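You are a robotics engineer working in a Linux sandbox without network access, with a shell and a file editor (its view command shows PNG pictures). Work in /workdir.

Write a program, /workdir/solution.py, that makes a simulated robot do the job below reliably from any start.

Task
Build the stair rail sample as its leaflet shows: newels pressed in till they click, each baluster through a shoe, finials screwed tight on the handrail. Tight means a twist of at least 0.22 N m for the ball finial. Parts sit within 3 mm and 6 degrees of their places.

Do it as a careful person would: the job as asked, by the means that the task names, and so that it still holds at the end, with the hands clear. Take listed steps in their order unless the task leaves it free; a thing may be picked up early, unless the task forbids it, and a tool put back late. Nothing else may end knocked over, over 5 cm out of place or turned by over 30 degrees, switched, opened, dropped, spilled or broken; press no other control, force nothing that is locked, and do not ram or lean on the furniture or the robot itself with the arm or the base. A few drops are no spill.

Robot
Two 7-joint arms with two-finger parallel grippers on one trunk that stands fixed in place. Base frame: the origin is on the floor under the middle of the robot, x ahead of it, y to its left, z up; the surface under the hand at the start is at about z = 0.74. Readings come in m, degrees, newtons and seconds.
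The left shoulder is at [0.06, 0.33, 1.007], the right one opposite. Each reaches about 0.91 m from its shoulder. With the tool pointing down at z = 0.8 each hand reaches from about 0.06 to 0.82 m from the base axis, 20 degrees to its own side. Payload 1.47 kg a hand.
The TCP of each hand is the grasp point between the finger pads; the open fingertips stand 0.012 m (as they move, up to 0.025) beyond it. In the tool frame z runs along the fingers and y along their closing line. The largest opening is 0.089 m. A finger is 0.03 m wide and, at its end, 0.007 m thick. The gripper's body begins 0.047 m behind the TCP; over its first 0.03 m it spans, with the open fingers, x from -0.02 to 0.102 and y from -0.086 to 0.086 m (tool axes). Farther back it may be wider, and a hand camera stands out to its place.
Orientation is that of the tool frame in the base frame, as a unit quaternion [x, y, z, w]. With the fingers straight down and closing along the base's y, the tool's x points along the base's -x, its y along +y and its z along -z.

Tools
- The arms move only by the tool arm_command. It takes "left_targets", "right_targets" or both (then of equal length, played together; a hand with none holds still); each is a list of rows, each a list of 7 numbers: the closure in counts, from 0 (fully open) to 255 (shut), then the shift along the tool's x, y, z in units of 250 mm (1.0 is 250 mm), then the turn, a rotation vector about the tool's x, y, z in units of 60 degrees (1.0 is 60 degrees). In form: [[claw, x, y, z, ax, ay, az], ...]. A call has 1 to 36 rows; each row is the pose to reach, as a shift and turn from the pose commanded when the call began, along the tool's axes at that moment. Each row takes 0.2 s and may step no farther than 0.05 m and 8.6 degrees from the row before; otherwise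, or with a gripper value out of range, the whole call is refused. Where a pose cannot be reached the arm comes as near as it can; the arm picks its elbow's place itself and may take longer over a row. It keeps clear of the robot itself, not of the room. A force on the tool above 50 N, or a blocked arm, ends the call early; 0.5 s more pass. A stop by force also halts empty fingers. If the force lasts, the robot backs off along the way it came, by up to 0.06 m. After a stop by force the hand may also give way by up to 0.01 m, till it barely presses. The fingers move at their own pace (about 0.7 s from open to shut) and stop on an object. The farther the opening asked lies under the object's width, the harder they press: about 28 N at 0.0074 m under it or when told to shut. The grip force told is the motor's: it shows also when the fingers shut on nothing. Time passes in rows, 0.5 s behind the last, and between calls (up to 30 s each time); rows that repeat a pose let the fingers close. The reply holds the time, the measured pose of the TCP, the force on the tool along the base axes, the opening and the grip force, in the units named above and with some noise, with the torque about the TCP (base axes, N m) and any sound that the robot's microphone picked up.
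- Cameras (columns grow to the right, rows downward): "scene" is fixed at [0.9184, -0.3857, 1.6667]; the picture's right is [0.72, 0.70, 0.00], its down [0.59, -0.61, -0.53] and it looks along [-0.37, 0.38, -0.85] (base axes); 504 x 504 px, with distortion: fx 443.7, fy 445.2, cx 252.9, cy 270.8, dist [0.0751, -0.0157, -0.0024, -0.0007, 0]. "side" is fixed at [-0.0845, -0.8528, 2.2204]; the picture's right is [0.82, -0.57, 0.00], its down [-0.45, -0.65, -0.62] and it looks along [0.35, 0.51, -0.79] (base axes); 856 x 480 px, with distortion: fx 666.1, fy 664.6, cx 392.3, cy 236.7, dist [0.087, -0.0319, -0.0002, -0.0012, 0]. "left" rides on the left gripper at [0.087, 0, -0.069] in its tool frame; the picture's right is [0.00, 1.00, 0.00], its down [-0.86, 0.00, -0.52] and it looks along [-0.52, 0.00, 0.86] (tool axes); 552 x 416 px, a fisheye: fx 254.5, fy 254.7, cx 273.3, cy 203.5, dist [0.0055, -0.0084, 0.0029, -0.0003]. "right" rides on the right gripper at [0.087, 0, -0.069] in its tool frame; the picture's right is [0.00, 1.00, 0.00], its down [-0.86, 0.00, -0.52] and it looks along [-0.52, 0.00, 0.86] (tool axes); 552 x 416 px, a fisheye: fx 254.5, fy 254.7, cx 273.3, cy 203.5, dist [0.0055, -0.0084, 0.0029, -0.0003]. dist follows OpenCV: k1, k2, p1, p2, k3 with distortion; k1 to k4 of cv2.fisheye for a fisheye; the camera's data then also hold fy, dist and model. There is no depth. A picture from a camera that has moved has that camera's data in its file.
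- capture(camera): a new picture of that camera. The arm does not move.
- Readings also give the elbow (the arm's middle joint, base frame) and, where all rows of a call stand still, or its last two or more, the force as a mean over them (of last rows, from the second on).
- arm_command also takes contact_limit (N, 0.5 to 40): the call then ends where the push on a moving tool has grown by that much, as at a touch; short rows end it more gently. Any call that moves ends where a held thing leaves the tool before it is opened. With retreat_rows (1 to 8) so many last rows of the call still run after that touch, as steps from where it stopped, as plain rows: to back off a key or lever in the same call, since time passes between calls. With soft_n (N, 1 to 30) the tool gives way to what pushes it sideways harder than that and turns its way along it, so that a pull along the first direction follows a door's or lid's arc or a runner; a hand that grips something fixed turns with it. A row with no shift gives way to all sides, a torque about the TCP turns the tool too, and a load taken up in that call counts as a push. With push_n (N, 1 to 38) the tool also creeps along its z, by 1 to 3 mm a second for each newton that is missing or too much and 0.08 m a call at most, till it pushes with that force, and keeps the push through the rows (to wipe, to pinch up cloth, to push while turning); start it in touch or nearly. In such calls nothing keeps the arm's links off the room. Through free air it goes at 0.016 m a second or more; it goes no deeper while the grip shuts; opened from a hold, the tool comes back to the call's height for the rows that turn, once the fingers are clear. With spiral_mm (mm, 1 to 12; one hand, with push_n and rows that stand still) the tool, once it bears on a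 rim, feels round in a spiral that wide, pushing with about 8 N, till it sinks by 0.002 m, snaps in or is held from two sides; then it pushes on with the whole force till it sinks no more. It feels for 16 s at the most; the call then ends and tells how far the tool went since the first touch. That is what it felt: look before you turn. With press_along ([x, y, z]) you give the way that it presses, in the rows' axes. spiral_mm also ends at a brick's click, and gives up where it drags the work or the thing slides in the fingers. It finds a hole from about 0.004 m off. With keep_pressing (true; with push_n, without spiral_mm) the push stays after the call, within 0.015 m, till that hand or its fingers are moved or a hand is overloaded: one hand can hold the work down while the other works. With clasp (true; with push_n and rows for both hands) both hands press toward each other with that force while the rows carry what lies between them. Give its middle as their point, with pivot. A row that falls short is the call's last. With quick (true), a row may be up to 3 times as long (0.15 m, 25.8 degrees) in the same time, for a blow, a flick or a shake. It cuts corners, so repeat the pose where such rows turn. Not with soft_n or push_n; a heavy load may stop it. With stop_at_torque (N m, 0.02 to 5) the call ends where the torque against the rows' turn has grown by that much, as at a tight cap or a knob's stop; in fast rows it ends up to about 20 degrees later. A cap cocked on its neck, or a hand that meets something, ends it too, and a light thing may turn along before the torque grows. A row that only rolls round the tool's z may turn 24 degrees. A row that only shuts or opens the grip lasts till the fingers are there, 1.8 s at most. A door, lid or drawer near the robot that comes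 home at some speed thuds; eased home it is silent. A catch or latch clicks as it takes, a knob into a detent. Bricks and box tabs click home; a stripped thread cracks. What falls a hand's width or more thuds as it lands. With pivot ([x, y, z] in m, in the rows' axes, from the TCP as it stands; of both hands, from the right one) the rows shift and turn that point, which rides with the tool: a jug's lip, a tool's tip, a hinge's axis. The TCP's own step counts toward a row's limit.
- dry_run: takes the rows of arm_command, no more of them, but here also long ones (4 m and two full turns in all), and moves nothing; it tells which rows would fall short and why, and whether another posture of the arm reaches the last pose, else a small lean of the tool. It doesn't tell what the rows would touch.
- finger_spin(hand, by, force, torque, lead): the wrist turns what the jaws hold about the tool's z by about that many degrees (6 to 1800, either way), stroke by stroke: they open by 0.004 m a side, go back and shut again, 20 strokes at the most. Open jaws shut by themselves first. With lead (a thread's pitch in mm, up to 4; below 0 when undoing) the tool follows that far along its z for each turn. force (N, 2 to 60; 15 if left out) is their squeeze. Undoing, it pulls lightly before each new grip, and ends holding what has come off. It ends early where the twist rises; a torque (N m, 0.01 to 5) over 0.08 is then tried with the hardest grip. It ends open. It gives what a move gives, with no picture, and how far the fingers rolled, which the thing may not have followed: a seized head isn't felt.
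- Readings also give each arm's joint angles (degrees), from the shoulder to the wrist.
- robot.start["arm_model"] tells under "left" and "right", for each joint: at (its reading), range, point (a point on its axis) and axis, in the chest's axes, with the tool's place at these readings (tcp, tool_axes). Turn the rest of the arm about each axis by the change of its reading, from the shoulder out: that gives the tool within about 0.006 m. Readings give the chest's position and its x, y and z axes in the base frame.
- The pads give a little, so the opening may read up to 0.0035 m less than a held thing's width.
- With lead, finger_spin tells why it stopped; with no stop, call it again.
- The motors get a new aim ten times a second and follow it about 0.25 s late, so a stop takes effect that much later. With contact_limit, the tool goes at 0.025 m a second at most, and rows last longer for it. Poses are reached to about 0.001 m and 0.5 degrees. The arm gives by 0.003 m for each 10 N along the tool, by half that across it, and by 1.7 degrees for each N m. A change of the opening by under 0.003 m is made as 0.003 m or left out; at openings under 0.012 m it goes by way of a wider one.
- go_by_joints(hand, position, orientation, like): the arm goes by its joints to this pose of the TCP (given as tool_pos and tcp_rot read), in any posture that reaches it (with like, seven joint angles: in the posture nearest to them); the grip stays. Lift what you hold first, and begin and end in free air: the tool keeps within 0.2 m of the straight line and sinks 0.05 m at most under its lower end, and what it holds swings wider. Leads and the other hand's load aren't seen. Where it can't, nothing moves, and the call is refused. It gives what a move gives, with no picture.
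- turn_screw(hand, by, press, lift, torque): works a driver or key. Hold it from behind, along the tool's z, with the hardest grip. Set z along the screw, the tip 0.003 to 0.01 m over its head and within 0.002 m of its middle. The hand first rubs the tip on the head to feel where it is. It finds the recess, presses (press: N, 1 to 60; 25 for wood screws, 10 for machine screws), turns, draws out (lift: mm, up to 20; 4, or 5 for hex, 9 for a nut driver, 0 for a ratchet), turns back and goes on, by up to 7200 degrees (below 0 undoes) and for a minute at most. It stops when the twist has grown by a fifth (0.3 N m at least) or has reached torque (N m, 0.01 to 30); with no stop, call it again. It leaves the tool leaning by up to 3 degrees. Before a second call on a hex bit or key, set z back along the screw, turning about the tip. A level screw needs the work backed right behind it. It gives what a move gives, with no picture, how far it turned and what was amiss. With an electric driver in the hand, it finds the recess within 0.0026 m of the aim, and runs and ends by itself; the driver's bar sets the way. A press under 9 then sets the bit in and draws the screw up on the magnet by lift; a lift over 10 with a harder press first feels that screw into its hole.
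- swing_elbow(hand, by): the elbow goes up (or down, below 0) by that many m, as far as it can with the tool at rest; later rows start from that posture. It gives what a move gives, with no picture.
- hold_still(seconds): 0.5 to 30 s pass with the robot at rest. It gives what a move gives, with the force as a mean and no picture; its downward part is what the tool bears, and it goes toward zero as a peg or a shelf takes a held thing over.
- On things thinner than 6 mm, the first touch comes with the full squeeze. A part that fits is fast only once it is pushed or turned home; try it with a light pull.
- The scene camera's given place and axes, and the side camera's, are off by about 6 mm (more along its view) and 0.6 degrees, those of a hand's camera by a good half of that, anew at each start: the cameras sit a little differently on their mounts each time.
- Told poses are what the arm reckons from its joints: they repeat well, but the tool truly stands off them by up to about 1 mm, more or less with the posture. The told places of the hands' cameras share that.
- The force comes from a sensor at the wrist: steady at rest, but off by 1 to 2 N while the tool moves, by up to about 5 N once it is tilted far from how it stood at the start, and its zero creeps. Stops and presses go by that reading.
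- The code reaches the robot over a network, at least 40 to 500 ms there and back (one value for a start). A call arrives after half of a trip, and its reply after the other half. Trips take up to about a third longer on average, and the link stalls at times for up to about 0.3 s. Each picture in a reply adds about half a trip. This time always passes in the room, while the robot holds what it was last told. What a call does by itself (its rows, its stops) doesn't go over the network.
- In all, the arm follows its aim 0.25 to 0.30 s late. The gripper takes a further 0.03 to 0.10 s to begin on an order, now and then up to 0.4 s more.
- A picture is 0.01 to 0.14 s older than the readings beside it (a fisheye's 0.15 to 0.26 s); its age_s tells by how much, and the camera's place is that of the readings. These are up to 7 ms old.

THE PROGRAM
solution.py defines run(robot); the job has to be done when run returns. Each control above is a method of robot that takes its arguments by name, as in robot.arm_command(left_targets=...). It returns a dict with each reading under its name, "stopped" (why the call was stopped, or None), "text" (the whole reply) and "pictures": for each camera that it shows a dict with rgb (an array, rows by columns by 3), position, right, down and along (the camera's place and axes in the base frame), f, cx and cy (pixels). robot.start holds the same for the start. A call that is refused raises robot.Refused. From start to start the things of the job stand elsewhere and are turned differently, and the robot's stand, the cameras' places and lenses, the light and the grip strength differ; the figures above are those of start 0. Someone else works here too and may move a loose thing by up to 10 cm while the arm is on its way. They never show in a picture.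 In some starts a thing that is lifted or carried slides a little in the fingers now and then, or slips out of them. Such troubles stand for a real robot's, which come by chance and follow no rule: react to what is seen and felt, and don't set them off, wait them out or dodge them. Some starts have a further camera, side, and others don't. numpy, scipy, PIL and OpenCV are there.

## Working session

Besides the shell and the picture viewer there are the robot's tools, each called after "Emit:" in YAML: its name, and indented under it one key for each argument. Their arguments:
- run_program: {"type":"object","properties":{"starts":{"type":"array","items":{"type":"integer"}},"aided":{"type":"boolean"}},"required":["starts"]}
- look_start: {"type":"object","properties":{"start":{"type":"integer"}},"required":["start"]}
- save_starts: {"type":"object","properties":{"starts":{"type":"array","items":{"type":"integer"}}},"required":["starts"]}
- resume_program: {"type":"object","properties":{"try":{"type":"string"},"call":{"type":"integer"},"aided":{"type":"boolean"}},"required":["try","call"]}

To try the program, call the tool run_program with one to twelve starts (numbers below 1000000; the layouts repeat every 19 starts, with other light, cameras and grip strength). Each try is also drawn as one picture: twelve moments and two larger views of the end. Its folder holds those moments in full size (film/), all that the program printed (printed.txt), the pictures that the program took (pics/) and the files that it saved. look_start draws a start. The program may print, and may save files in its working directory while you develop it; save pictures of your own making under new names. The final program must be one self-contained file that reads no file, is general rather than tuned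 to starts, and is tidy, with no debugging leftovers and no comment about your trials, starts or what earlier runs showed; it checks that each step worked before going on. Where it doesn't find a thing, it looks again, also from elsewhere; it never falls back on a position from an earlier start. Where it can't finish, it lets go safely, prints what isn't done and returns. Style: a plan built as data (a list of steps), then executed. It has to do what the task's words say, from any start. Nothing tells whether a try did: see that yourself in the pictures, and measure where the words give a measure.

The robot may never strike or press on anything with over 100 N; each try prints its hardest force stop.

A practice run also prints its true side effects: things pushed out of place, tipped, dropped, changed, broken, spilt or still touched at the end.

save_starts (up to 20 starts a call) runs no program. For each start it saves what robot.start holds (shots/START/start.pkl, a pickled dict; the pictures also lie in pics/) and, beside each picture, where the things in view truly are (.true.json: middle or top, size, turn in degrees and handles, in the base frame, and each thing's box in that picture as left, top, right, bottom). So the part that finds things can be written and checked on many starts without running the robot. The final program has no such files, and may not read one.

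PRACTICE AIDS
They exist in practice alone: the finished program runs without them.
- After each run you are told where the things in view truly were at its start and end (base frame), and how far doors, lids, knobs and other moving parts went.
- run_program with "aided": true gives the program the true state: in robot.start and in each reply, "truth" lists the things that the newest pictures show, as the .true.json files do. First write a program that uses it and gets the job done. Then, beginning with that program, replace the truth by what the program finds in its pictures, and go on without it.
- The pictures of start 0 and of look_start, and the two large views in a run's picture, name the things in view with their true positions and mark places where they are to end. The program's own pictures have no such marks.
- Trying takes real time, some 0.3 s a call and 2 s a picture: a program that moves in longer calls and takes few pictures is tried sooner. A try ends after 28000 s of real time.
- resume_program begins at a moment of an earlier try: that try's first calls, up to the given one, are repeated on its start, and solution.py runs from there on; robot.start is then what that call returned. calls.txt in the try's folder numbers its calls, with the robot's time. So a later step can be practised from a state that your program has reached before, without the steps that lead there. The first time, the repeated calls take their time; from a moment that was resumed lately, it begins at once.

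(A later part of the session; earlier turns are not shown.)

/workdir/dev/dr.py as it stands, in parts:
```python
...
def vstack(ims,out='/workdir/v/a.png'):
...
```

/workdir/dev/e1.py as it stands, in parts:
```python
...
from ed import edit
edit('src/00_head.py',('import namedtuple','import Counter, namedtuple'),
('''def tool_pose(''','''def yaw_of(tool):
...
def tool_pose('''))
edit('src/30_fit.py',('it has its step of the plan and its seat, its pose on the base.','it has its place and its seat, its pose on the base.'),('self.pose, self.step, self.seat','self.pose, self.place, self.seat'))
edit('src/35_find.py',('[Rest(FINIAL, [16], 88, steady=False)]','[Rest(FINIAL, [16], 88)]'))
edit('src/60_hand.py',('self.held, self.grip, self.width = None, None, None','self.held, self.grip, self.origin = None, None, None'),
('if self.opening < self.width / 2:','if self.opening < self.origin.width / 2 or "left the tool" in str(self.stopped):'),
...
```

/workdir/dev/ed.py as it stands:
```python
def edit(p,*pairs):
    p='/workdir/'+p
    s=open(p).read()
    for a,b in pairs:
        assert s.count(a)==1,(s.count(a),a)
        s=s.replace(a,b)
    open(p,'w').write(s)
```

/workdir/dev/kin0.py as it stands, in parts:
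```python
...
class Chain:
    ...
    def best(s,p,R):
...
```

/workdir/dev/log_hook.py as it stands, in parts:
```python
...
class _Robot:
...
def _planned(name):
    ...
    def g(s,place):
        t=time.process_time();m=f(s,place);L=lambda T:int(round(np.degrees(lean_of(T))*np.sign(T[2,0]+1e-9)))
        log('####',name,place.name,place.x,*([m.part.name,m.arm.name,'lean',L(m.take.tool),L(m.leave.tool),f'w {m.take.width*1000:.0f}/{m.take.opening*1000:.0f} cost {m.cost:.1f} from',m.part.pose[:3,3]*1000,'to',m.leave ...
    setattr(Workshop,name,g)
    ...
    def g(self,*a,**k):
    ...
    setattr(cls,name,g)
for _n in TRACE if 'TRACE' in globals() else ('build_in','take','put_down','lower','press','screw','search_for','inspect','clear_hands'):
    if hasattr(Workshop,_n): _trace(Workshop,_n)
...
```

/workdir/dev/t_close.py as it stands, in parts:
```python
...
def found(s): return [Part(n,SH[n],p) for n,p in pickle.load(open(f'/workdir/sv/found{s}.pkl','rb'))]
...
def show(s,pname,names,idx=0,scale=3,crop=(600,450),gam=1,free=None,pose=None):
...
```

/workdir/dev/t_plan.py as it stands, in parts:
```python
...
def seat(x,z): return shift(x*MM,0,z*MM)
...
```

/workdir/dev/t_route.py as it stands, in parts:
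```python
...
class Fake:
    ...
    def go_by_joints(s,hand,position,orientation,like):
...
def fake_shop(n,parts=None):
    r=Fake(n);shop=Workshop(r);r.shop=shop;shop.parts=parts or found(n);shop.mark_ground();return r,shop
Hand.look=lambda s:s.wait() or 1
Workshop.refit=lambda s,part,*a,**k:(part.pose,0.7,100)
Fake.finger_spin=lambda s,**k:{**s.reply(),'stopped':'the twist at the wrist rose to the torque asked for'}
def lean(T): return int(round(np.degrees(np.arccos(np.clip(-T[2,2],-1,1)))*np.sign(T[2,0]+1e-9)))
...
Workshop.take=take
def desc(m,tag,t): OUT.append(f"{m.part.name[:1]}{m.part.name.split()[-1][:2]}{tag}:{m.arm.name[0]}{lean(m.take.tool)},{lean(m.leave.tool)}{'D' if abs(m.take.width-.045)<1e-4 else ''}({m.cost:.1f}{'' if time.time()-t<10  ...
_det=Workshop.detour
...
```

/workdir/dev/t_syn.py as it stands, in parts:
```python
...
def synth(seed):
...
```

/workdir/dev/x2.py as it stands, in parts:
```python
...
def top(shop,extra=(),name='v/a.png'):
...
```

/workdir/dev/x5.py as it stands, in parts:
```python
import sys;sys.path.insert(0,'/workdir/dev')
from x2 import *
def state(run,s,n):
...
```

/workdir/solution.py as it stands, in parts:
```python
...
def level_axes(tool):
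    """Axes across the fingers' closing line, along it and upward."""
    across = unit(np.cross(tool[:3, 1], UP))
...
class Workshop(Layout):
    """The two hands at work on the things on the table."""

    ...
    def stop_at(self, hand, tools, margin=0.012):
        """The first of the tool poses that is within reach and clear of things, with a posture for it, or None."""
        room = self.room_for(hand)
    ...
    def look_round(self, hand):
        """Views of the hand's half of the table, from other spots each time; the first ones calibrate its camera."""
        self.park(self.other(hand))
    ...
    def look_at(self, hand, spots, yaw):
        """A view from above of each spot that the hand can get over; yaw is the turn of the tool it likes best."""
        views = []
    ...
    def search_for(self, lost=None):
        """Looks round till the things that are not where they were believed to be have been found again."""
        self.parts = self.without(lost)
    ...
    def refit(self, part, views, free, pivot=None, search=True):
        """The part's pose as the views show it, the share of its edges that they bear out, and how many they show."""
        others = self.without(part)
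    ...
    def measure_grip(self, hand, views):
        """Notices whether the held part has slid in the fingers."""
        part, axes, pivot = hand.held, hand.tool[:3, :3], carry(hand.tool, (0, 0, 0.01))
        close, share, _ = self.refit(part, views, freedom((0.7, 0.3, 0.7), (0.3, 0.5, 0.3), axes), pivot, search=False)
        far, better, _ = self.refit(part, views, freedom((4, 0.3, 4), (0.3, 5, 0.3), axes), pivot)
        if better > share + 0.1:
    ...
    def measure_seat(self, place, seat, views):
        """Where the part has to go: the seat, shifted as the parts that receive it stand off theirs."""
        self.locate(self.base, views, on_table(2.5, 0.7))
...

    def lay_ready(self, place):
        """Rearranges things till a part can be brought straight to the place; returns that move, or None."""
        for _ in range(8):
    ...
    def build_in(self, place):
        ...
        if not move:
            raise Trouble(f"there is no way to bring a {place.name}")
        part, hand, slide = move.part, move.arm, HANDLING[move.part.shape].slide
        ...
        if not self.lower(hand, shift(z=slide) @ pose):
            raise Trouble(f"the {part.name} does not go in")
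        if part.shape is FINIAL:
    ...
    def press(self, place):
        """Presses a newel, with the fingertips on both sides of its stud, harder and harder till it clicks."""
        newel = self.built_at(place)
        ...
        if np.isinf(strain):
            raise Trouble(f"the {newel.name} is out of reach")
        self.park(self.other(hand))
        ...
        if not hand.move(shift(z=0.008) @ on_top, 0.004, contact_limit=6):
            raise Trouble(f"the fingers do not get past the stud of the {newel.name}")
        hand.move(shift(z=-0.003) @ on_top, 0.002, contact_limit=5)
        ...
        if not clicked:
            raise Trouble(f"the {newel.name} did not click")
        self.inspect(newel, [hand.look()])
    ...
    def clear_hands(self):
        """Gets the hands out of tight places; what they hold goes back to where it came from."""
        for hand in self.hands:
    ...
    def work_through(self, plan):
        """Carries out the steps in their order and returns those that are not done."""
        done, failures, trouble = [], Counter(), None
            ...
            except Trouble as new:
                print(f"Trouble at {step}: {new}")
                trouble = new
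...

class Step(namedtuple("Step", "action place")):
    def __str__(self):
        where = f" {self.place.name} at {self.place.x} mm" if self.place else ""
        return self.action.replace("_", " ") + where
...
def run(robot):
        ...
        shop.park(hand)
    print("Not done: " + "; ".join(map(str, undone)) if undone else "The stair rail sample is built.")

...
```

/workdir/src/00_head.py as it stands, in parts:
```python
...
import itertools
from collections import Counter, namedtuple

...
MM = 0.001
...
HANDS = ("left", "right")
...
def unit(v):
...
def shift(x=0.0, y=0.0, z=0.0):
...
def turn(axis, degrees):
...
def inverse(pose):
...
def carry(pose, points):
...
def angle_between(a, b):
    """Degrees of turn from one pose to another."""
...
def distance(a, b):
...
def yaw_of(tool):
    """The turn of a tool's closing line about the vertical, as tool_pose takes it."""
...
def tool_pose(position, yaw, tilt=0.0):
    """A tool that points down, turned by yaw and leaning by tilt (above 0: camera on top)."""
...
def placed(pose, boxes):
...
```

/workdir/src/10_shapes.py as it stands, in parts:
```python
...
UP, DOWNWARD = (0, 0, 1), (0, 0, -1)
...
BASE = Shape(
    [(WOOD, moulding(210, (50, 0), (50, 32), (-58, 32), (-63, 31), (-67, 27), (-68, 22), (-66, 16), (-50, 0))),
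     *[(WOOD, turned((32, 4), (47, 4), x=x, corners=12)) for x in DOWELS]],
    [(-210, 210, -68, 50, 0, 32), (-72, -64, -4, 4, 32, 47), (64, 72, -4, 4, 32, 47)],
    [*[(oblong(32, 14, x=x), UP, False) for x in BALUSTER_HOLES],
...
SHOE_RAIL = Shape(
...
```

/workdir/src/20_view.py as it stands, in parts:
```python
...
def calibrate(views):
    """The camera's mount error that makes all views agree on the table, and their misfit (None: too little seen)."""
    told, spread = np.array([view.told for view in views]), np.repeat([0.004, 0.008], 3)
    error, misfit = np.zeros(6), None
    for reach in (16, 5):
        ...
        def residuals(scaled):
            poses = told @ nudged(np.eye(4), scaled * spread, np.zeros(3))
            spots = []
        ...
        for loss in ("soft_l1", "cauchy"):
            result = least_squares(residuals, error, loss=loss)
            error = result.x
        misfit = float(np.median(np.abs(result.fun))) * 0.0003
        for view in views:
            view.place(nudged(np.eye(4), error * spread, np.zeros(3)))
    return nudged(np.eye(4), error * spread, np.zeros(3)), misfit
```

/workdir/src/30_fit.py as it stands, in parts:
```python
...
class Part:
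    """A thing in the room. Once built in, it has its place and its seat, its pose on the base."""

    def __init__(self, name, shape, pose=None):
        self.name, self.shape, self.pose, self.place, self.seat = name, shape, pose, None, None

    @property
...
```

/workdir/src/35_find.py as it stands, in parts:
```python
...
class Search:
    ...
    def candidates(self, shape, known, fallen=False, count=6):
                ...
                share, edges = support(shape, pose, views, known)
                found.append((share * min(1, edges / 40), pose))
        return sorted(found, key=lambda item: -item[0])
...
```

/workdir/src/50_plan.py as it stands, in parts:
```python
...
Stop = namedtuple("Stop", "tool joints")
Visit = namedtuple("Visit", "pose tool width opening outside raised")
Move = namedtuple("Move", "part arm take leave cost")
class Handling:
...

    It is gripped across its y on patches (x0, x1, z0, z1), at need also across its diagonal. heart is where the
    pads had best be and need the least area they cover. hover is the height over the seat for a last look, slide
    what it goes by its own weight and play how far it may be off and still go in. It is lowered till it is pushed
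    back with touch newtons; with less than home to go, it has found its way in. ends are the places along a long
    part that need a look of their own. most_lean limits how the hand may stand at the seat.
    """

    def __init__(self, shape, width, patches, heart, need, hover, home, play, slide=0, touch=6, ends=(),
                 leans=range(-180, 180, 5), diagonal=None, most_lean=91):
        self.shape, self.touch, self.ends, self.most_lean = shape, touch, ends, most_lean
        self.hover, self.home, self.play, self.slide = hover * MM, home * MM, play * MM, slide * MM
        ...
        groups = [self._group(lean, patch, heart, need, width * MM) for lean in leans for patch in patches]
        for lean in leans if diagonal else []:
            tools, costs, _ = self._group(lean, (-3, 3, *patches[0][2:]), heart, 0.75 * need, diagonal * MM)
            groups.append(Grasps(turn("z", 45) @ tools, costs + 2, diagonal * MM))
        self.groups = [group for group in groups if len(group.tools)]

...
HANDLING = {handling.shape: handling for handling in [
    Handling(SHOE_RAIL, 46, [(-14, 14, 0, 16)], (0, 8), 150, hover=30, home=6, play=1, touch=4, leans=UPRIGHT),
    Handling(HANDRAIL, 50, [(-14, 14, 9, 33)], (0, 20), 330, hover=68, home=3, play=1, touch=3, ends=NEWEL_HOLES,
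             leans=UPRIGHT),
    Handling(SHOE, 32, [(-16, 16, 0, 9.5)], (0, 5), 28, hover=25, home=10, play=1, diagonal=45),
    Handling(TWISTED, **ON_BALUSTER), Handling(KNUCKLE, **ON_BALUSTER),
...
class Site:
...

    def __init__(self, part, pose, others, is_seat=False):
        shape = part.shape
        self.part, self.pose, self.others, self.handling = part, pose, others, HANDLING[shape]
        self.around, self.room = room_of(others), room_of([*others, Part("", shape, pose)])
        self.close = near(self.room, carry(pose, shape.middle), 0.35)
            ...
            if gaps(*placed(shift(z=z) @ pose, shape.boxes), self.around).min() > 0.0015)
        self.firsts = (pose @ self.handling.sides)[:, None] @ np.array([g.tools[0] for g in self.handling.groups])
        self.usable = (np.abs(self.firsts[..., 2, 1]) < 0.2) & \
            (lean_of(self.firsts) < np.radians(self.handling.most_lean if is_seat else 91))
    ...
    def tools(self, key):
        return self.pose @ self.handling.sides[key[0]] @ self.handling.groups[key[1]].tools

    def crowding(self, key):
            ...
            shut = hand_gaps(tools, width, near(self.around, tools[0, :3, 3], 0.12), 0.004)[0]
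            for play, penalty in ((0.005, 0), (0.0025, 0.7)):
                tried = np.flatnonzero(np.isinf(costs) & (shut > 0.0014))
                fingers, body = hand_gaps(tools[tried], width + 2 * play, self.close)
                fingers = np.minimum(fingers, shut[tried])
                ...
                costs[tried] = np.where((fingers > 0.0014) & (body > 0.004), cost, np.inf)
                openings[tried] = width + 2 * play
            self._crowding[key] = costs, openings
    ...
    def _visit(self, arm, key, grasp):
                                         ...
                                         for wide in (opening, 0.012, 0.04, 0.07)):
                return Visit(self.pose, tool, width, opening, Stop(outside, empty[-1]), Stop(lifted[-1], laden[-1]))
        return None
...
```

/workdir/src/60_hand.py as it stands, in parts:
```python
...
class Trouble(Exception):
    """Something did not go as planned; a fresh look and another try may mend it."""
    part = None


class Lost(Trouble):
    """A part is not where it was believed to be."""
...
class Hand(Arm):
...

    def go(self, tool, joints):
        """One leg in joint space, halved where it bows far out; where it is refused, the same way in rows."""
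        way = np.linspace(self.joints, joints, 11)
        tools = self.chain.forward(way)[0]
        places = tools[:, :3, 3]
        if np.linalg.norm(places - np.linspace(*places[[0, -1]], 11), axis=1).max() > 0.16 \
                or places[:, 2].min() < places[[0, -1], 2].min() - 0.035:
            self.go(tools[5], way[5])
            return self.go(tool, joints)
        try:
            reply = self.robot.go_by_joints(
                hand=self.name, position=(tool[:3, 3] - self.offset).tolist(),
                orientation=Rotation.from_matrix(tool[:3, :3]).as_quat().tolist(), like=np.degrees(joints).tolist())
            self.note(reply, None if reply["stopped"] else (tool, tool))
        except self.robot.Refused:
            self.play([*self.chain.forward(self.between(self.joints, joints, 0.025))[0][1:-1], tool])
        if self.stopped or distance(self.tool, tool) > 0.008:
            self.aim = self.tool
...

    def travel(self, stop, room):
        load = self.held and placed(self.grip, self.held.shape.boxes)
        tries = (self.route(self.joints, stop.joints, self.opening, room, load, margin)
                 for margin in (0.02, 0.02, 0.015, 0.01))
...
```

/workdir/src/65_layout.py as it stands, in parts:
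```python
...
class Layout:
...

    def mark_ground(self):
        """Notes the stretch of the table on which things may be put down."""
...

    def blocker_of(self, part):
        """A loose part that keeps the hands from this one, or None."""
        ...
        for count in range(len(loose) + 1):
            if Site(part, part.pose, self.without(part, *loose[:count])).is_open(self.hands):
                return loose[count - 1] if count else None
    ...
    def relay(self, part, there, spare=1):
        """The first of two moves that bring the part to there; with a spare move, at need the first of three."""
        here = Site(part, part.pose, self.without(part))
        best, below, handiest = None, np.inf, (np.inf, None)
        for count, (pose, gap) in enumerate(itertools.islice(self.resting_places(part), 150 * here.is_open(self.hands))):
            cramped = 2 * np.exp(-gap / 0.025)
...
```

```bash
cd /workdir; cat > /tmp/e.py <<'E'
import sys;sys.path.insert(0,'/workdir/dev')
from ed import edit
edit('src/30_fit.py',
('''    """A thing in the room. Once built in, it has its place and its seat, its pose on the base."""
''','''    """A thing in the room. Once built in, it has its place and its seat, its pose on the base.

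    It is faint if it was once missed in a picture although it was there.
    """
'''),
('''        self.name, self.shape, self.pose, self.place, self.seat = name, shape, pose, None, None
''','''        self.name, self.shape, self.pose = name, shape, pose
        self.place, self.seat, self.faint = None, None, False
'''))
edit('src/35_find.py',
('''                found.append((share * min(1, edges / 40), pose))''',
'''                found.append((share * min(1, edges / 40) * (1 if rest in RESTS[shape][0] else 0.9), pose))'''))
edit('src/50_plan.py',
('"pose tool width opening outside raised"','"pose tool askew width opening outside raised"'),
('''    It is gripped across its y on patches (x0, x1, z0, z1), at need also across its diagonal. heart is where the
    pads had best be and need the least area they cover. hover is the height over the seat for a last look, slide
    what it goes by its own weight and play how far it may be off and still go in. It is lowered till it is pushed
    back with touch newtons; with less than home to go, it has found its way in. ends are the places along a long
    part that need a look of their own. most_lean limits how the hand may stand at the seat.
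''','''    It is gripped across its y on patches (x0, x1, z0, z1). heart is where the pads had best be and need the least
    area they cover. hover is the height over the seat for a last look, slide what it goes by its own weight and
    play how far it may be off and still go in. It is lowered till it is pushed back with touch newtons; with less
    than home to go, it has found its way in. ends are the places along a long part that need a look of their own.
    most_lean limits how the hand may stand at the seat. A small part may be pinched askew by the degrees listed:
    it then turns square in the fingers.
'''),
('''                 leans=range(-180, 180, 5), diagonal=None, most_lean=91):
        self.shape, self.touch, self.ends, self.most_lean = shape, touch, ends, most_lean''',
'''                 leans=range(-180, 180, 5), most_lean=91, askew=(0,)):
        self.shape, self.touch, self.ends, self.most_lean, self.askew = shape, touch, ends, most_lean, askew'''),
('''        for lean in leans if diagonal else []:
            tools, costs, _ = self._group(lean, (-3, 3, *patches[0][2:]), heart, 0.75 * need, diagonal * MM)
            groups.append(Grasps(turn("z", 45) @ tools, costs + 2, diagonal * MM))
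''',''),
('''    Handling(SHOE_RAIL, 46, [(-14, 14, 0, 16)], (0, 8), 150, hover=30, home=6, play=1, touch=4, leans=UPRIGHT),
    Handling(HANDRAIL, 50,''','''    Handling(SHOE_RAIL, 46, [(x - 14, x + 14, 0, 16) for x in (0, -55, 55)], (0, 8), 150, hover=30, home=6, play=1,
             touch=4, leans=UPRIGHT),
    Handling(HANDRAIL, 52,'''),
('play=1, diagonal=45),','play=1,\n             askew=(0, 15, -15, 30, -30, 42, -42)),'),
('''    def __init__(self, part, pose, others, is_seat=False):
        shape = part.shape
        self.part, self.pose, self.others, self.handling = part, pose, others, HANDLING[shape]
''','''    def __init__(self, part, pose, others, is_seat=False, askew=0):
        shape = part.shape
        self.part, self.pose, self.others, self.askew, self.handling = part, pose, others, askew, HANDLING[shape]
'''),
('''        self.firsts = (pose @ self.handling.sides)[:, None] @ np.array([g.tools[0] for g in self.handling.groups])
''','''        self.sides = pose @ turn("z", askew) @ self.handling.sides
        self.firsts = self.sides[:, None] @ np.array([group.tools[0] for group in self.handling.groups])
'''),
('''        return self.pose @ self.handling.sides[key[0]] @ self.handling.groups[key[1]].tools''',
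'''        return self.sides[key[0]] @ self.handling.groups[key[1]].tools'''),
('''            for play, penalty in ((0.005, 0), (0.0025, 0.7)):
                tried = np.flatnonzero(np.isinf(costs) & (shut > 0.0014))
                fingers, body = hand_gaps(tools[tried], width + 2 * play, self.close)''',
'''            span = width * np.abs(turn("z", self.askew)[0, :2]).sum()
            for play, penalty in ((0.005, 0), (0.0025, 0.7)):
                tried = np.flatnonzero(np.isinf(costs) & (shut > 0.0014))
                fingers, body = hand_gaps(tools[tried], span + 2 * play, self.close)'''),
('openings[tried] = width + 2 * play','openings[tried] = span + 2 * play'),
('''                return Visit(self.pose, tool, width, opening, Stop(outside, empty[-1]), Stop(lifted[-1], laden[-1]))''',
'''                return Visit(self.pose, tool, self.askew, width, opening,
                             Stop(outside, empty[-1]), Stop(lifted[-1], laden[-1]))'''))
edit('src/65_layout.py',
('''    def blocker_of(self, part):''','''    def open_site(self, part, others):
        """The part's present site if any hand gets at it among the others, else None."""
        sites = (Site(part, part.pose, others, askew=askew) for askew in HANDLING[part.shape].askew)
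        return next((site for site in sites if site.is_open(self.hands)), None)

    def blocker_of(self, part):'''),
('''            if Site(part, part.pose, self.without(part, *loose[:count])).is_open(self.hands):''',
'''            if self.open_site(part, self.without(part, *loose[:count])):'''),
('''        here = Site(part, part.pose, self.without(part))
''','''        here = self.open_site(part, self.without(part))
'''),
('150 * here.is_open(self.hands))','150 if here else 0)'))
edit('src/60_hand.py',
('''    part = None


class Lost''','''    part, retries = None, 5


class Stuck(Trouble):
    """Trouble that another try would not mend."""
    retries = 0


class Lost'''),
('''        """One leg in joint space, halved where it bows far out; where it is refused, the same way in rows."""
        way = np.linspace(self.joints, joints, 11)
        tools = self.chain.forward(way)[0]
        places = tools[:, :3, 3]
        if np.linalg.norm(places - np.linspace(*places[[0, -1]], 11), axis=1).max() > 0.16 \\
                or places[:, 2].min() < places[[0, -1], 2].min() - 0.035:
            self.go(tools[5], way[5])
            return self.go(tool, joints)
        try:
            reply = self.robot.go_by_joints(
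                hand=self.name, position=(tool[:3, 3] - self.offset).tolist(),
                orientation=Rotation.from_matrix(tool[:3, :3]).as_quat().tolist(), like=np.degrees(joints).tolist())
            self.note(reply, None if reply["stopped"] else (tool, tool))
        except self.robot.Refused:
            self.play([*self.chain.forward(self.between(self.joints, joints, 0.025))[0][1:-1], tool])
        if self.stopped''','''        """One leg in joint space, halved where it bows far out or the robot refuses it; a short one goes in rows."""
        way = np.linspace(self.joints, joints, 11)
        tools = self.chain.forward(way)[0]
        places = tools[:, :3, 3]
        bowed = np.linalg.norm(places - np.linspace(*places[[0, -1]], 11), axis=1).max() > 0.16 \\
            or places[:, 2].min() < places[[0, -1], 2].min() - 0.035
        if bowed or not self._go_by_joints(tool, joints):
            if distance(self.tool, tool) < 0.03 and angle_between(self.tool, tool) < 8:
                self.move(tool)
            else:
                self.go(tools[5], way[5])
                self.go(tool, joints)
        if self.stopped'''),
('''    def travel(self, stop, room):''','''    def _go_by_joints(self, tool, joints):
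        try:
            reply = self.robot.go_by_joints(
                hand=self.name, position=(tool[:3, 3] - self.offset).tolist(),
                orientation=Rotation.from_matrix(tool[:3, :3]).as_quat().tolist(), like=np.degrees(joints).tolist())
        except self.robot.Refused:
            return False
        self.note(reply, None if reply["stopped"] else (tool, tool))
        return True

    @property
    def load(self):
        """The boxes of what the hand holds, in its own frame, or None."""
        return self.held and placed(self.grip, self.held.shape.boxes)

    def travel(self, stop, room):'''),
('''        load = self.held and placed(self.grip, self.held.shape.boxes)
        tries = (self.route(self.joints, stop.joints, self.opening, room, load, margin)''',
'''        tries = (self.route(self.joints, stop.joints, self.opening, room, self.load, margin)'''))
E
python3 /tmp/e.py
```

```text
(no output)
```

```bash
cd /workdir; cat > /tmp/e.py <<'E'
import sys;sys.path.insert(0,'/workdir/dev')
from ed import edit
edit('src/60_hand.py',
('''    def go(self, tool, joints):
        """One leg in joint space, halved where it bows far out or the robot refuses it; a short one goes in rows."""''',
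'''    def go(self, tool, joints, halvings=5):
        """One leg in joint space, halved where it bows far out or the robot refuses it; a short one goes in rows."""'''),
('''            if distance(self.tool, tool) < 0.03 and angle_between(self.tool, tool) < 8:
                self.move(tool)
            else:
                self.go(tools[5], way[5])
                self.go(tool, joints)
''','''            if halvings:
                self.go(tools[5], way[5], halvings - 1)
                self.go(tool, joints, halvings - 1)
            else:
                self.move(tool)
'''))
E
python3 /tmp/e.py
cat > src/70_work.py <<'E'

# ---------------------------------------------------------------- the work

SURVEY = [(0.60, 0.36, 20), (0.66, 0.28, 90), (0.45, 0.30, 90), (0.58, 0.10, 180),
          (0.62, 0.42, 180), (0.66, 0.35, 270), (0.55, 0.12, 270), (0.45, 0.42, 270)]
# Steps across and along the fingers' closing line at which a part that catches is tried again.
PECKS = sorted(itertools.product(range(-4, 5), range(-2, 3)), key=lambda peck: peck[0] ** 2 + 2.5 * peck[1] ** 2)[1:31]
PECKS += [(way * steps, 0) for steps in range(5, 10) for way in (1, -1)]
# With a smaller share of its edges borne out in a close view, a thing counts as gone.
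LEAST_SHARE = defaultdict(lambda: 0.18, {BASE: 0.35, SHOE_RAIL: 0.45, HANDRAIL: 0.45, SHOE: 0.25,
                                         TWISTED: 0.1, KNUCKLE: 0.1})


def level_axes(tool):
    """Axes across the fingers' closing line, along it and upward."""
    across = unit(np.cross(tool[:3, 1], UP))
    return np.c_[across, np.cross(UP, across), UP]


class Workshop(Layout):
    """The two hands at work on the things on the table."""

    def __init__(self, robot):
        super().__init__([Hand(robot, name) for name in HANDS])
        self.mishaps = (Trouble, robot.Refused)

    def other(self, hand):
        return self.hands[hand is self.hands[0]]

    # ------------------------------------------------------------ getting about

    def room_for(self, hand):
        return room_of(self.without(hand.held), self.other(hand).boxes())

    def stop_at(self, hand, tools, margin=0.012):
        """The first of the tool poses that is within reach and clear of things, with a posture for it, or None."""
        room = self.room_for(hand)
        for tool, joints, strain in zip(tools, *hand.chain.postures(np.array(tools))):
            if np.isfinite(strain) and hand.clearance(joints[None], hand.opening, room) > margin:
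                return Stop(tool, joints)
        return None

    def travel(self, hand, stop):
        hand.travel(stop, self.room_for(hand))

    def park(self, hand):
        tool = tool_pose((0.30, 0.5 * hand.side, 1.1), 180)
        if distance(hand.tool, tool) > 0.02:
            self.travel(hand, Stop(tool, hand.chain.postures(tool[None])[0][0]))

    # ------------------------------------------------------------ looking

    def look_round(self, hand):
        """Views of the hand's half of the table, from other spots each time; the first ones calibrate its camera."""
        self.park(self.other(hand))
        views = []
        for x, y, yaw in SURVEY:
            aside = self.rng.uniform(-1, 1, 3) * (0.03, 0.05, 20) * (hand.colour is not None)
            x, y, yaw = np.array([x, y * hand.side, yaw * hand.side]) + aside
            tools = [tool_pose((x - back, y, z), yaw) for z in (1.04, 1.09) for back in (0, 0.04)]
            stop = self.stop_at(hand, tools, 0.02)
            if stop:
                self.travel(hand, stop)
                hand.open_to(WIDEST)
                views.append(hand.look())
        if hand.colour is None:
            hand.colour = np.median([view.table_colour() for view in views], 0)
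            for view in views:
                view.balance(hand.colour)
            hand.mount = calibrate(views)
        return views

    def look_at(self, hand, spots, yaw):
        """A view from above of each spot that the hand can get over; yaw is the turn of the tool it likes best."""
        stances = list(itertools.product((0.07, 0.12, 0.19, 0.26), (0, 25, -25), (0, 180, 90, 270)))
        views = []
        for spot in spots:
            stop = self.stop_at(hand, [tool_pose(spot, yaw + spin, tilt) @ shift(z=-height)
                                       for height, tilt, spin in stances])
            if stop:
                self.travel(hand, stop)
                views.append(hand.look())
        return views

    def look_aside(self, hand):
        """A view from a little beside where the hand is, or None; there a baluster's foot stands out from its shoe."""
        start = hand.aim
        for aside in (start @ shift(y=0.034), start @ shift(y=-0.034)):
            path = hand.chain.follow(hand.joints, line(start, aside))
            if path is not None and hand.clearance(path, hand.opening, self.room_for(hand), hand.load) > 0.008:
                hand.move(aside)
                view = hand.look()
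                hand.move(start)
                return view
        return None

    def search_for(self, lost=None):
        """Looks round till the things that are not where they were believed to be have been found again."""
        if lost and lost.seat is None and lost.shape is not BASE:
            self.parts = self.without(lost)
        views = []
        for hand in sorted(self.hands, key=lambda hand: -hand.side * (lost.middle[1] if lost else 1)):
            views += self.look_round(hand)
            for share, pose in Search(views).candidates(BASE, [])[:1] if lost and lost.shape is BASE else []:
                if share > CONVINCING:
                    self.set_pose(lost, pose)
            self.parts = [part for part in self.parts if part.shape is BASE or (part.seat is not None and part is not lost)
                          or self.is_there(part, views)]
            find_kit(views, self.parts, fallen=True)
            if len(self.parts) == KIT_SIZE:
                break
        for part in self.named(lost.name) if lost else []:
            part.faint |= distance(part.pose, lost.pose) < 0.004

    def is_there(self, part, views):
        _, share, edges = self.refit(part, clearest(views, part.middle, 6), on_table(1.5, 1), search=False)
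        return share > 0.25 or edges < 60

    def refit(self, part, views, free, pivot=None, search=True):
        """The part's pose as the views show it, the share of its edges that they bear out, and how many they show."""
        others = self.without(part)
        pose = fit(part.shape, part.pose, views, free, others, pivot, search)
        return pose, *support(part.shape, pose, views, others)

    def locate(self, part, views, free, search=True, check=True):
        """Corrects the pose of a part as far as the views show it; with check, it has to be there."""
        pose, share, edges = self.refit(part, views, free, search=search)
        if edges < 25:
            return
        if share >= LEAST_SHARE[part.shape] or not check:
            self.set_pose(part, pose)
        elif not part.faint:
            raise Lost(part)

    def measure_grip(self, hand, view):
        """Notices whether the held part has slid in the fingers.

        Of two readings, unslid and slid, one is believed; returns the step that makes up for the other one.
        """
        part, is_bar = hand.held, hand.held.shape in (TWISTED, KNUCKLE)
        axes, pivot = hand.tool[:3, :3], carry(hand.tool, (0, 0, 0.01))
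        view = is_bar and self.look_aside(hand) or view
        part.pose, pivot = view.tool @ hand.grip, carry(view.tool, (0, 0, 0.01))
        close, share, _ = self.refit(part, [view], freedom((0.7, 0.3, 0.7), (0.3, 0.5, 0.3), axes), pivot, search=False)
        far, better, _ = self.refit(part, [view], freedom((4, 0.3, 4), (0.3, 5, 0.3), axes), pivot)
        close = part.pose if is_bar else close
        believed, other = (far, close) if better > share + 0.1 else (close, far)
        hand.grip = inverse(view.tool) @ believed
        part.pose = hand.tool @ hand.grip
        return (believed - other)[:2, 3]

    def measure_seat(self, place, seat, views):
        """Where the part has to go: the seat, shifted as the parts that receive it stand off theirs."""
        self.locate(self.base, views, on_table(2.5, 0.7))
        pose = self.base.pose @ seat
        hosts = [part for part in self.parts if part.seat is not None and part.name.endswith(place.host)
                 and abs(part.place.x - place.x) <= place.span]
        for host in hosts:
            self.locate(host, views, on_table(1, np.degrees(MM / max(host.shape.boxes[1][0, 0], 0.03))), check=False)
        if hosts:
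            nominal = np.array([self.seat_of(host.place)[:2, 3] for host in hosts])
            found = np.array([host.pose[:3, 3] for host in hosts])
            along = found[-1] - found[0] if len(hosts) > 1 else hosts[0].pose[:3, 0]
            yaw = (np.degrees(np.arctan2(*(along @ pose[:3, :3])[1::-1])) + 45) % 90 - 45
            pose = shift(*found.mean(0)[:2]) @ turn("z", yaw) @ shift(*-nominal.mean(0)) @ pose
        return pose

    def inspect(self, part, views):
        """Makes sure that a part that was just built in is there, and that a shoe, which nothing guides, sits true."""
        seat = part.pose
        self.locate(part, views, on_table(2.5, 5) if part.shape is SHOE else on_table(1, 1))
        if part.shape is not SHOE:
            self.set_pose(part, seat)
        elif distance(part.pose, seat) > 0.0025 or angle_between(part.pose, seat) > 4:
            part.seat = None
            raise Trouble("the shoe stands off its hole")

    # ------------------------------------------------------------ taking and leaving

    def take(self, hand, part, visit):
        grasp = inverse(visit.pose) @ visit.tool
        hand.open_to(visit.opening)
        ends = [carry(part.pose, part.shape.middle + (x * MM, 0, 0)) for x in HANDLING[part.shape].ends]
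        views = self.look_at(hand, ends, yaw_of(visit.tool))
        self.travel(hand, visit.outside)
        self.locate(part, views + [hand.look()], on_table(2.5, 2.5, 0.6))
        tool = part.pose @ grasp
        hand.way_out = [tool @ inverse(visit.tool) @ visit.outside.tool]
        hand.move(hand.way_out[0])
        if not hand.move(tool, 0.004, contact_limit=8):
            raise Lost(part)
        try:
            self.pinch(hand, part, visit)
        except Lost:
            hand.open_to(visit.opening)
            raise
        part.seat = None
        hand.hold(part, visit._replace(pose=part.pose))
        hand.way_out = [visit.raised.tool @ inverse(visit.tool) @ tool]
        hand.back_out()

    def pinch(self, hand, part, visit):
        """Shuts the fingers on the part, and sees that they have it and where it has come to lie."""
        hand.open_to(0)
        if not -0.004 < hand.opening - visit.width < (0.015 if visit.askew else 0.002):
            raise Lost(part)
        part.pose = part.pose @ turn("z", visit.askew)
        free = freedom((5 if visit.askew else 0.7, 1.5, 0.5), (0, 0, 2), level_axes(hand.tool))
        self.locate(part, [hand.look()], free, search=bool(visit.askew), check=not visit.askew)

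    def lower(self, hand, pose, hint):
        """Lowers the held part to the pose and tells whether it got there.

        Where the part catches, it feels for the way on: first by the hint, then in small steps all round.
        """
        handling, goal = HANDLING[hand.held.shape], pose @ inverse(hand.grip)
        hand.way_out = [shift(z=hand.aim[2, 3] - goal[2, 3]) @ goal]
        hand.move(hand.way_out[0], 0.005)
        pecks = handling.play * np.array(PECKS) @ level_axes(goal)[:2, :2].T
        spot, least = np.zeros(2), np.inf
        while True:
            hand.move(shift(*spot, -0.004) @ goal, 0.002, contact_limit=handling.touch)
            left = hand.tool[2, 3] - goal[2, 3]
            if left < least - 0.003:
                first = hint if np.isinf(least) else np.zeros(2)
                least, spots = left, [first] * int(np.linalg.norm(first - spot) > 0.0008) + list(spot + pecks)
            if left < handling.home or not spots:
                return left < handling.home
            spot = spots.pop(0)
            hand.play([shift(z=0.0025) @ hand.aim, shift(*spot, left + 0.0025) @ goal])

    def let_go(self, hand, visit):
        hand.held, hand.way_out = None, [hand.aim @ inverse(visit.tool) @ visit.outside.tool]
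        hand.open_to(visit.opening)
        hand.back_out()

    def put_down(self, hand, visit):
        part = hand.held
        self.travel(hand, visit.raised)
        self.lower(hand, visit.pose, self.measure_grip(hand, hand.look()))
        self.let_go(hand, visit)
        part.pose = visit.pose

    def screw(self, hand):
        """Spins the finial in the hand down its stud and tells whether it is tight; one that binds early is undone."""
        hand.held, turned = None, 0
        for _ in range(8):
            reply = hand.robot.finger_spin(hand=hand.name, by=1800, torque=0.3, lead=1.25)
            hand.note(reply)
            turned += reply["fingers rolled"]
            if "torque" in str(hand.stopped):
                if turned > 1440:
                    return True
                hand.note(hand.robot.finger_spin(hand=hand.name, by=-turned - 180, lead=-1.25))
                turned = 0
        return False

    # ------------------------------------------------------------ the steps

    def survey(self, _):
        find_kit([view for hand in self.hands for view in self.look_round(hand)], self.parts)
        if len(self.parts) < KIT_SIZE:
            self.search_for()
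        if not self.named("base"):
            raise Trouble("the base is not to be seen")
        self.mark_ground()

    def lay_ready(self, place):
        """Rearranges things till a part can be brought straight to the place; returns that move, or None."""
        for _ in range(8):
            move = self.direct_move(place)
            if move:
                move.part.place = place
                return move
            move = self.detour(place)
            if not move:
                break
            self.park(self.other(move.arm))
            self.take(move.arm, move.part, move.take)
            self.put_down(move.arm, move.leave)
        return None

    def build_in(self, place):
        if self.built_at(place):
            return
        move = self.lay_ready(place)
        if not move:
            raise Trouble(f"there is no way to bring a {place.name}")
        part, hand, slide = move.part, move.arm, HANDLING[move.part.shape].slide
        seat = shift(z=-slide) @ inverse(self.base.pose) @ move.leave.pose
        self.park(self.other(hand))
        before = self.look_at(hand, [carry(self.base.pose, (x * MM, 0, z * MM)) for x, z in place.looks],
                              yaw_of(move.leave.tool))
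        pose = self.measure_seat(place, seat, before) if before else None
        self.take(hand, part, move.take)
        self.travel(hand, move.leave.raised)
        view = hand.look()
        hint = self.measure_grip(hand, view)
        pose = pose if before else self.measure_seat(place, seat, [view])
        if not self.lower(hand, shift(z=slide) @ pose, hint):
            raise Trouble(f"the {part.name} does not go in")
        is_fast = part.shape is not FINIAL or self.screw(hand)
        self.let_go(hand, move.leave)
        part.seat, part.pose = inverse(self.base.pose) @ pose, pose
        if not is_fast:
            raise Stuck("the finial does not get tight")
        self.inspect(part, [hand.look()])

    def press(self, place):
        """Presses a newel, with the fingertips on both sides of its stud, harder and harder till it clicks."""
        newel = self.built_at(place)
        tools = newel.pose @ np.array([tool_pose((0, 0, 0.27), yaw) for yaw in range(0, 360, 45)])
        strain, hand, above = min(((strain, hand, Stop(tool, joints)) for hand in self.hands
                                   for tool, joints, strain in zip(tools, *hand.chain.postures(tools))),
                                  key=lambda item: item[0] + distance(item[1].tool, item[2].tool))
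        if np.isinf(strain):
            raise Stuck(f"the {newel.name} is out of reach")
        self.park(self.other(hand))
        hand.open_to(0.014)
        self.travel(hand, above)
        self.locate(newel, [hand.look()], on_table(1, 1), check=False)
        hand.way_out = [shift(*newel.pose[:3, 3] + (0, 0, 0.27) - above.tool[:3, 3]) @ above.tool]
        on_top = shift(z=finger_tip(0.014) - 0.09) @ hand.way_out[0]
        hand.move(hand.way_out[0])
        rest = hand.force
        if not hand.move(shift(z=0.008) @ on_top, 0.004, contact_limit=6):
            raise Trouble(f"the fingers do not get past the stud of the {newel.name}")
        hand.move(shift(z=-0.003) @ on_top, 0.002, contact_limit=5)
        for _ in range(10):
            push = hand.force - rest
            if "snap" in hand.text or push[2] > 46:
                break
            hand.move(shift(*push[:2] / 4000, -np.clip((48 - push[2]) / 3000, 0.002, 0.008)) @ hand.aim, 0.001)
        clicked = "snap" in hand.text
        hand.back_out()
        if not clicked:
            raise Trouble(f"the {newel.name} did not click")

    # ------------------------------------------------------------ the plan

    def clear_hands(self):
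        """Gets the hands out of tight places; what they hold goes back to where it came from."""
        for hand in self.hands:
            hand.back_out()
            if hand.held:
                self.put_down(hand, hand.origin)

    def work_through(self, plan):
        """Carries out the steps in their order and returns those that are not done."""
        done, failures, trouble = [], Counter(), None
        while len(done) < len(plan):
            step = next(step for step in plan if step not in done)
            try:
                if trouble:
                    self.clear_hands()
                    self.search_for(getattr(trouble, "part", None))
                    done = [step for step in done if step.action in ("survey", "lay_ready") or self.built_at(step.place)]
                    trouble = None
                else:
                    getattr(self, step.action)(step.place)
                    done.append(step)
            except self.mishaps as new:
                print(f"Trouble at {step}: {new}")
                trouble = new
                failures[step] += 1
                if failures[step] > getattr(new, "retries", 2):
                    break
        return [step for step in plan if step not in done]

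    def stand_clear(self):
        for _ in range(3):
            try:
                self.clear_hands()
                for hand in self.hands:
                    self.park(hand)
                return
            except self.mishaps as trouble:
                print(f"Trouble in clearing the hands: {trouble}")


class Step(namedtuple("Step", "action place")):
    def __str__(self):
        where = f" {self.place.name} at {self.place.x} mm" if self.place else ""
        return self.action.replace("_", " ") + where


# The leaflet's order. Before the balusters wall the table off, the later parts are laid ready.
PLAN = [Step("survey", None),
        *[Step("build_in", place) for place in RAIL + SHOES],
        *[Step("lay_ready", place) for place in FINIALS + TOP + SKIRTS + NEWELS],
        *[Step("build_in", place) for place in BALUSTERS],
        *[Step(action, place) for place in NEWELS for action in ("build_in", "press")],
        *[Step("build_in", place) for place in SKIRTS + TOP + FINIALS]]


def run(robot):
    shop = Workshop(robot)
    undone = shop.work_through(PLAN)
    shop.stand_clear()
    print("Not done: " + "; ".join(map(str, undone)) if undone else "The stair rail sample is built.")
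E
cat > /tmp/e.py <<'E'
import sys;sys.path.insert(0,'/workdir/dev')
from ed import edit
edit('src/00_head.py',('import Counter, namedtuple','import Counter, defaultdict, namedtuple'))
edit('src/70_work.py',('''        axes, pivot = hand.tool[:3, :3], carry(hand.tool, (0, 0, 0.01))
        view = is_bar and self.look_aside(hand) or view
        part.pose, pivot = view.tool @ hand.grip, carry(view.tool, (0, 0, 0.01))
''','''        view = is_bar and self.look_aside(hand) or view
        part.pose, axes, pivot = view.tool @ hand.grip, view.tool[:3, :3], carry(view.tool, (0, 0, 0.01))
'''))
edit('src/65_layout.py',('''    def mark_ground(self):''','''    def set_pose(self, part, pose):
        """Notes where a part is; what is built on it moves along."""
        part.pose = pose
        if part.seat is not None:
            part.seat = inverse(self.base.pose) @ pose
        for other in self.parts if part.shape is BASE else []:
            if other.seat is not None:
                other.pose = pose @ other.seat

    def mark_ground(self):'''))
edit('src/20_view.py',
('''agree on the table, and their misfit (None: too little seen)."""''','''agree on the table."""'''),
('error, misfit = np.zeros(6), None','error = np.zeros(6)'),
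('''            result = least_squares(residuals, error, loss=loss)
            error = result.x
        misfit = float(np.median(np.abs(result.fun))) * 0.0003
''','''            error = least_squares(residuals, error, loss=loss).x
'''),
('np.zeros(3)), misfit','np.zeros(3))'))
E
python3 /tmp/e.py; grep -n "calibrate(" dev/*.py | head; cat dev/S.py; grep -n "def survey" -A14 dev/dr.py; grep -n "def found" -A8 dev/t_close.py
```

```text
dev/S.py:18:            m,e=calibrate(vs); cal[h]=(m,col,e)
# from S import * : everything in src, plus loaders for saved data
import glob,pickle,time,sys,os
for _f in sorted(glob.glob('/workdir/src/*.py')): exec(compile(open(_f).read(),_f,'exec'))
np.set_printoptions(suppress=True,linewidth=200,precision=4)
def load_view(f,mount=np.eye(4),colour=None):
    d=pickle.load(open(f,'rb')); o=np.array(d['pic']['position'])
    h=min(HANDS,key=lambda h:np.linalg.norm(o-d['cmd'][h][0]))
    v=View(d['pic'],frame(d['cmd'][h][1],d['cmd'][h][0]),d['last'][h+'_grip_width'],mount,colour); v.hand=h; v.name=f
    return v
def survey(s,fresh=False):
    f=f'/workdir/sv/cal{s}.pkl'; out=[]
    cal=pickle.load(open(f,'rb')) if os.path.exists(f) and not fresh else {}
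    for h in 'LR':
        vs=[load_view(f'/workdir/sv/{s}/{h}{k}.pkl',*cal.get(h,(np.eye(4),None))[:2]) for k in range(8)]
        if h not in cal:
            col=np.median([v.table_colour() for v in vs],0)
            for v in vs: v.balance(col)
            m,e=calibrate(vs); cal[h]=(m,col,e)
            pickle.dump(cal,open(f,'wb'))
        out+=vs
    return out,cal
5:def found(s): return [Part(n,SH[n],p) for n,p in pickle.load(open(f'/workdir/sv/found{s}.pkl','rb'))]
6-_c={}
7-def close(s,name):
8-    if s not in _c: _c[s]=pickle.load(open(f'/workdir/sv/cal{s}.pkl','rb'))
9-    f=f'/workdir/runs/005_start{s}/{name}.pkl';h=load_view(f).hand[0].upper()
10-    return load_view(f,*_c[s][h][:2])
11-def show(s,pname,names,idx=0,scale=3,crop=(600,450),gam=1,free=None,pose=None):
12-    P=found(s);part=[p for p in P if p.name==pname][idx];oth=[p for p in P if p is not part and p.name!='rack'];ims=[]
13-    vs=[close(s,n) for n in names]
```

```bash
cd /workdir; export OMP_NUM_THREADS=1 OPENBLAS_NUM_THREADS=1; cat > /tmp/e.py <<'E'
import sys;sys.path.insert(0,'/workdir/dev')
from ed import edit
edit('dev/S.py',('m,e=calibrate(vs); cal[h]=(m,col,e)','m=calibrate(vs); cal[h]=(m,col,0)'))
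edit('dev/t_route.py',('Hand.look=lambda s:s.wait() or 1','import types\nHand.look=lambda s:s.wait() or types.SimpleNamespace(tool=s.tool)'),
("{**s.reply(),'stopped':'the twist","{**s.reply(),'fingers rolled':2000,'stopped':'the twist"),
("{'D' if abs(m.take.width-.045)<1e-4 else ''}","{'A%d'%m.take.askew if m.take.askew else ''}"))
edit('dev/log_hook.py',("f'w {m.take.width*1000:.0f}/","f'askew {m.take.askew} w {m.take.width*1000:.0f}/"))
E
python3 /tmp/e.py
cat > /tmp/t3.py <<'E'
import sys;sys.path.insert(0,'/workdir/dev')
from x5 import *
r,shop=fake_shop(3,state(11,3,214));play(r,shop,'s3')
E
(python3 dev/t_route.py 8 0 3; python3 /tmp/t3.py) > /tmp/a.txt 2>&1 &
python3 dev/t_syn.py 103 115 122 127 > /tmp/b.txt 2>&1; wait; cat /tmp/a.txt /tmp/b.txt | cut -c1-600
```

```text
8 sim 738 cpu 69 ssh*:r40,40A-15(3.9 10s) ffi*:l-13,75(3.3) ffi*:l53,-35(3.8) wne:l15,-75(2.5) one:r30,-60(2.1) wsk:l60,60(3.2) osk:l60,60(3.3) hha:r0,0(2.0)
0 sim 741 cpu 76 ssh*:r50,50A30(4.8) ffi*:l-18,70(2.9) ffi*:l43,-45(4.5) wne:l-35,55(2.7) one:l10,-80(2.5) wsk:l-40,-40(3.3) osk:l-40,-40(3.7)
3 sim 741 cpu 97 ssh:r15,15(2.1) ffi*:l-33,55(2.6) ffi*:l12,12(2.4 33s) ffi*:r43,-45(2.9 10s) one:l-20,70(4.9) wsk:l-40,-40(2.9) osk:l60,60(3.4)
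s3 sim 659 cpu 94 ssh*:r65,65A-42(5.7) ffi*:l-33,55(2.6 10s) ffi*:l-22,-22(2.1 30s) ffi*:l-28,60(2.7) one:l-20,70(4.9) wsk:l-40,-40(3.2) osk:l60,60(3.4)
103 sim 808 cpu 110 ssh*:l-10,-10(2.4) ssh*:l40,40A15(3.8 10s) ffi*:r-13,75(3.4 11s) ffi*:r48,-40(2.6) wne:r30,-60(2.5) one:l45,-45(2.2) wsk:r60,60(3.4) osk:r-40,-40(3.7) ffi*:l0,0(1.8)
115 sim 693 cpu 66 NO-shoe rail 0s FAIL[build in shoe rail at 0 mm: there is no way to bring a shoe rail] ffi*:l-28,60(2.7) ffi*:l-23,65(3.1 11s) wne:r10,-80(2.4) one:l-35,-35(2.5) wsk:l-40,-40(3.4) osk:l60,60(3.3)
122 sim 669 cpu 65 ssh*:r40,40A-15(3.9) ffi*:l48,-40(2.9) NO-finial 2s wne:l15,-75(2.5) one:r30,-60(2.1) wsk:l60,60(3.2) osk:l60,60(3.4) NO-finial 0s FAIL[build in finial at 170 mm: there is no way to bring a finial]
127 sim 753 cpu 101 sra:r35,35(5.0) ffi*:l-38,50(3.3) ffi*:r-33,55(2.8) wne*:r35,35(3.0 40s) wne:l-25,65(2.4) one:r10,-80(2.4) wsk:l-40,-40(3.7) osk:r60,60(3.4)
```

```bash
cd /workdir; export OMP_NUM_THREADS=1 OPENBLAS_NUM_THREADS=1; cat > /tmp/t.py <<'E'
import sys;sys.path.insert(0,'/workdir/dev')
from x2 import *
from t_syn import synth
ims=[top(fake_shop(*synth(s))[1]) for s in (115,122)]
cv2.imwrite('v/a.png',np.vstack([i[50:750] for i in ims]))
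E
python3 /tmp/t.py
```

```text
(no output)
```

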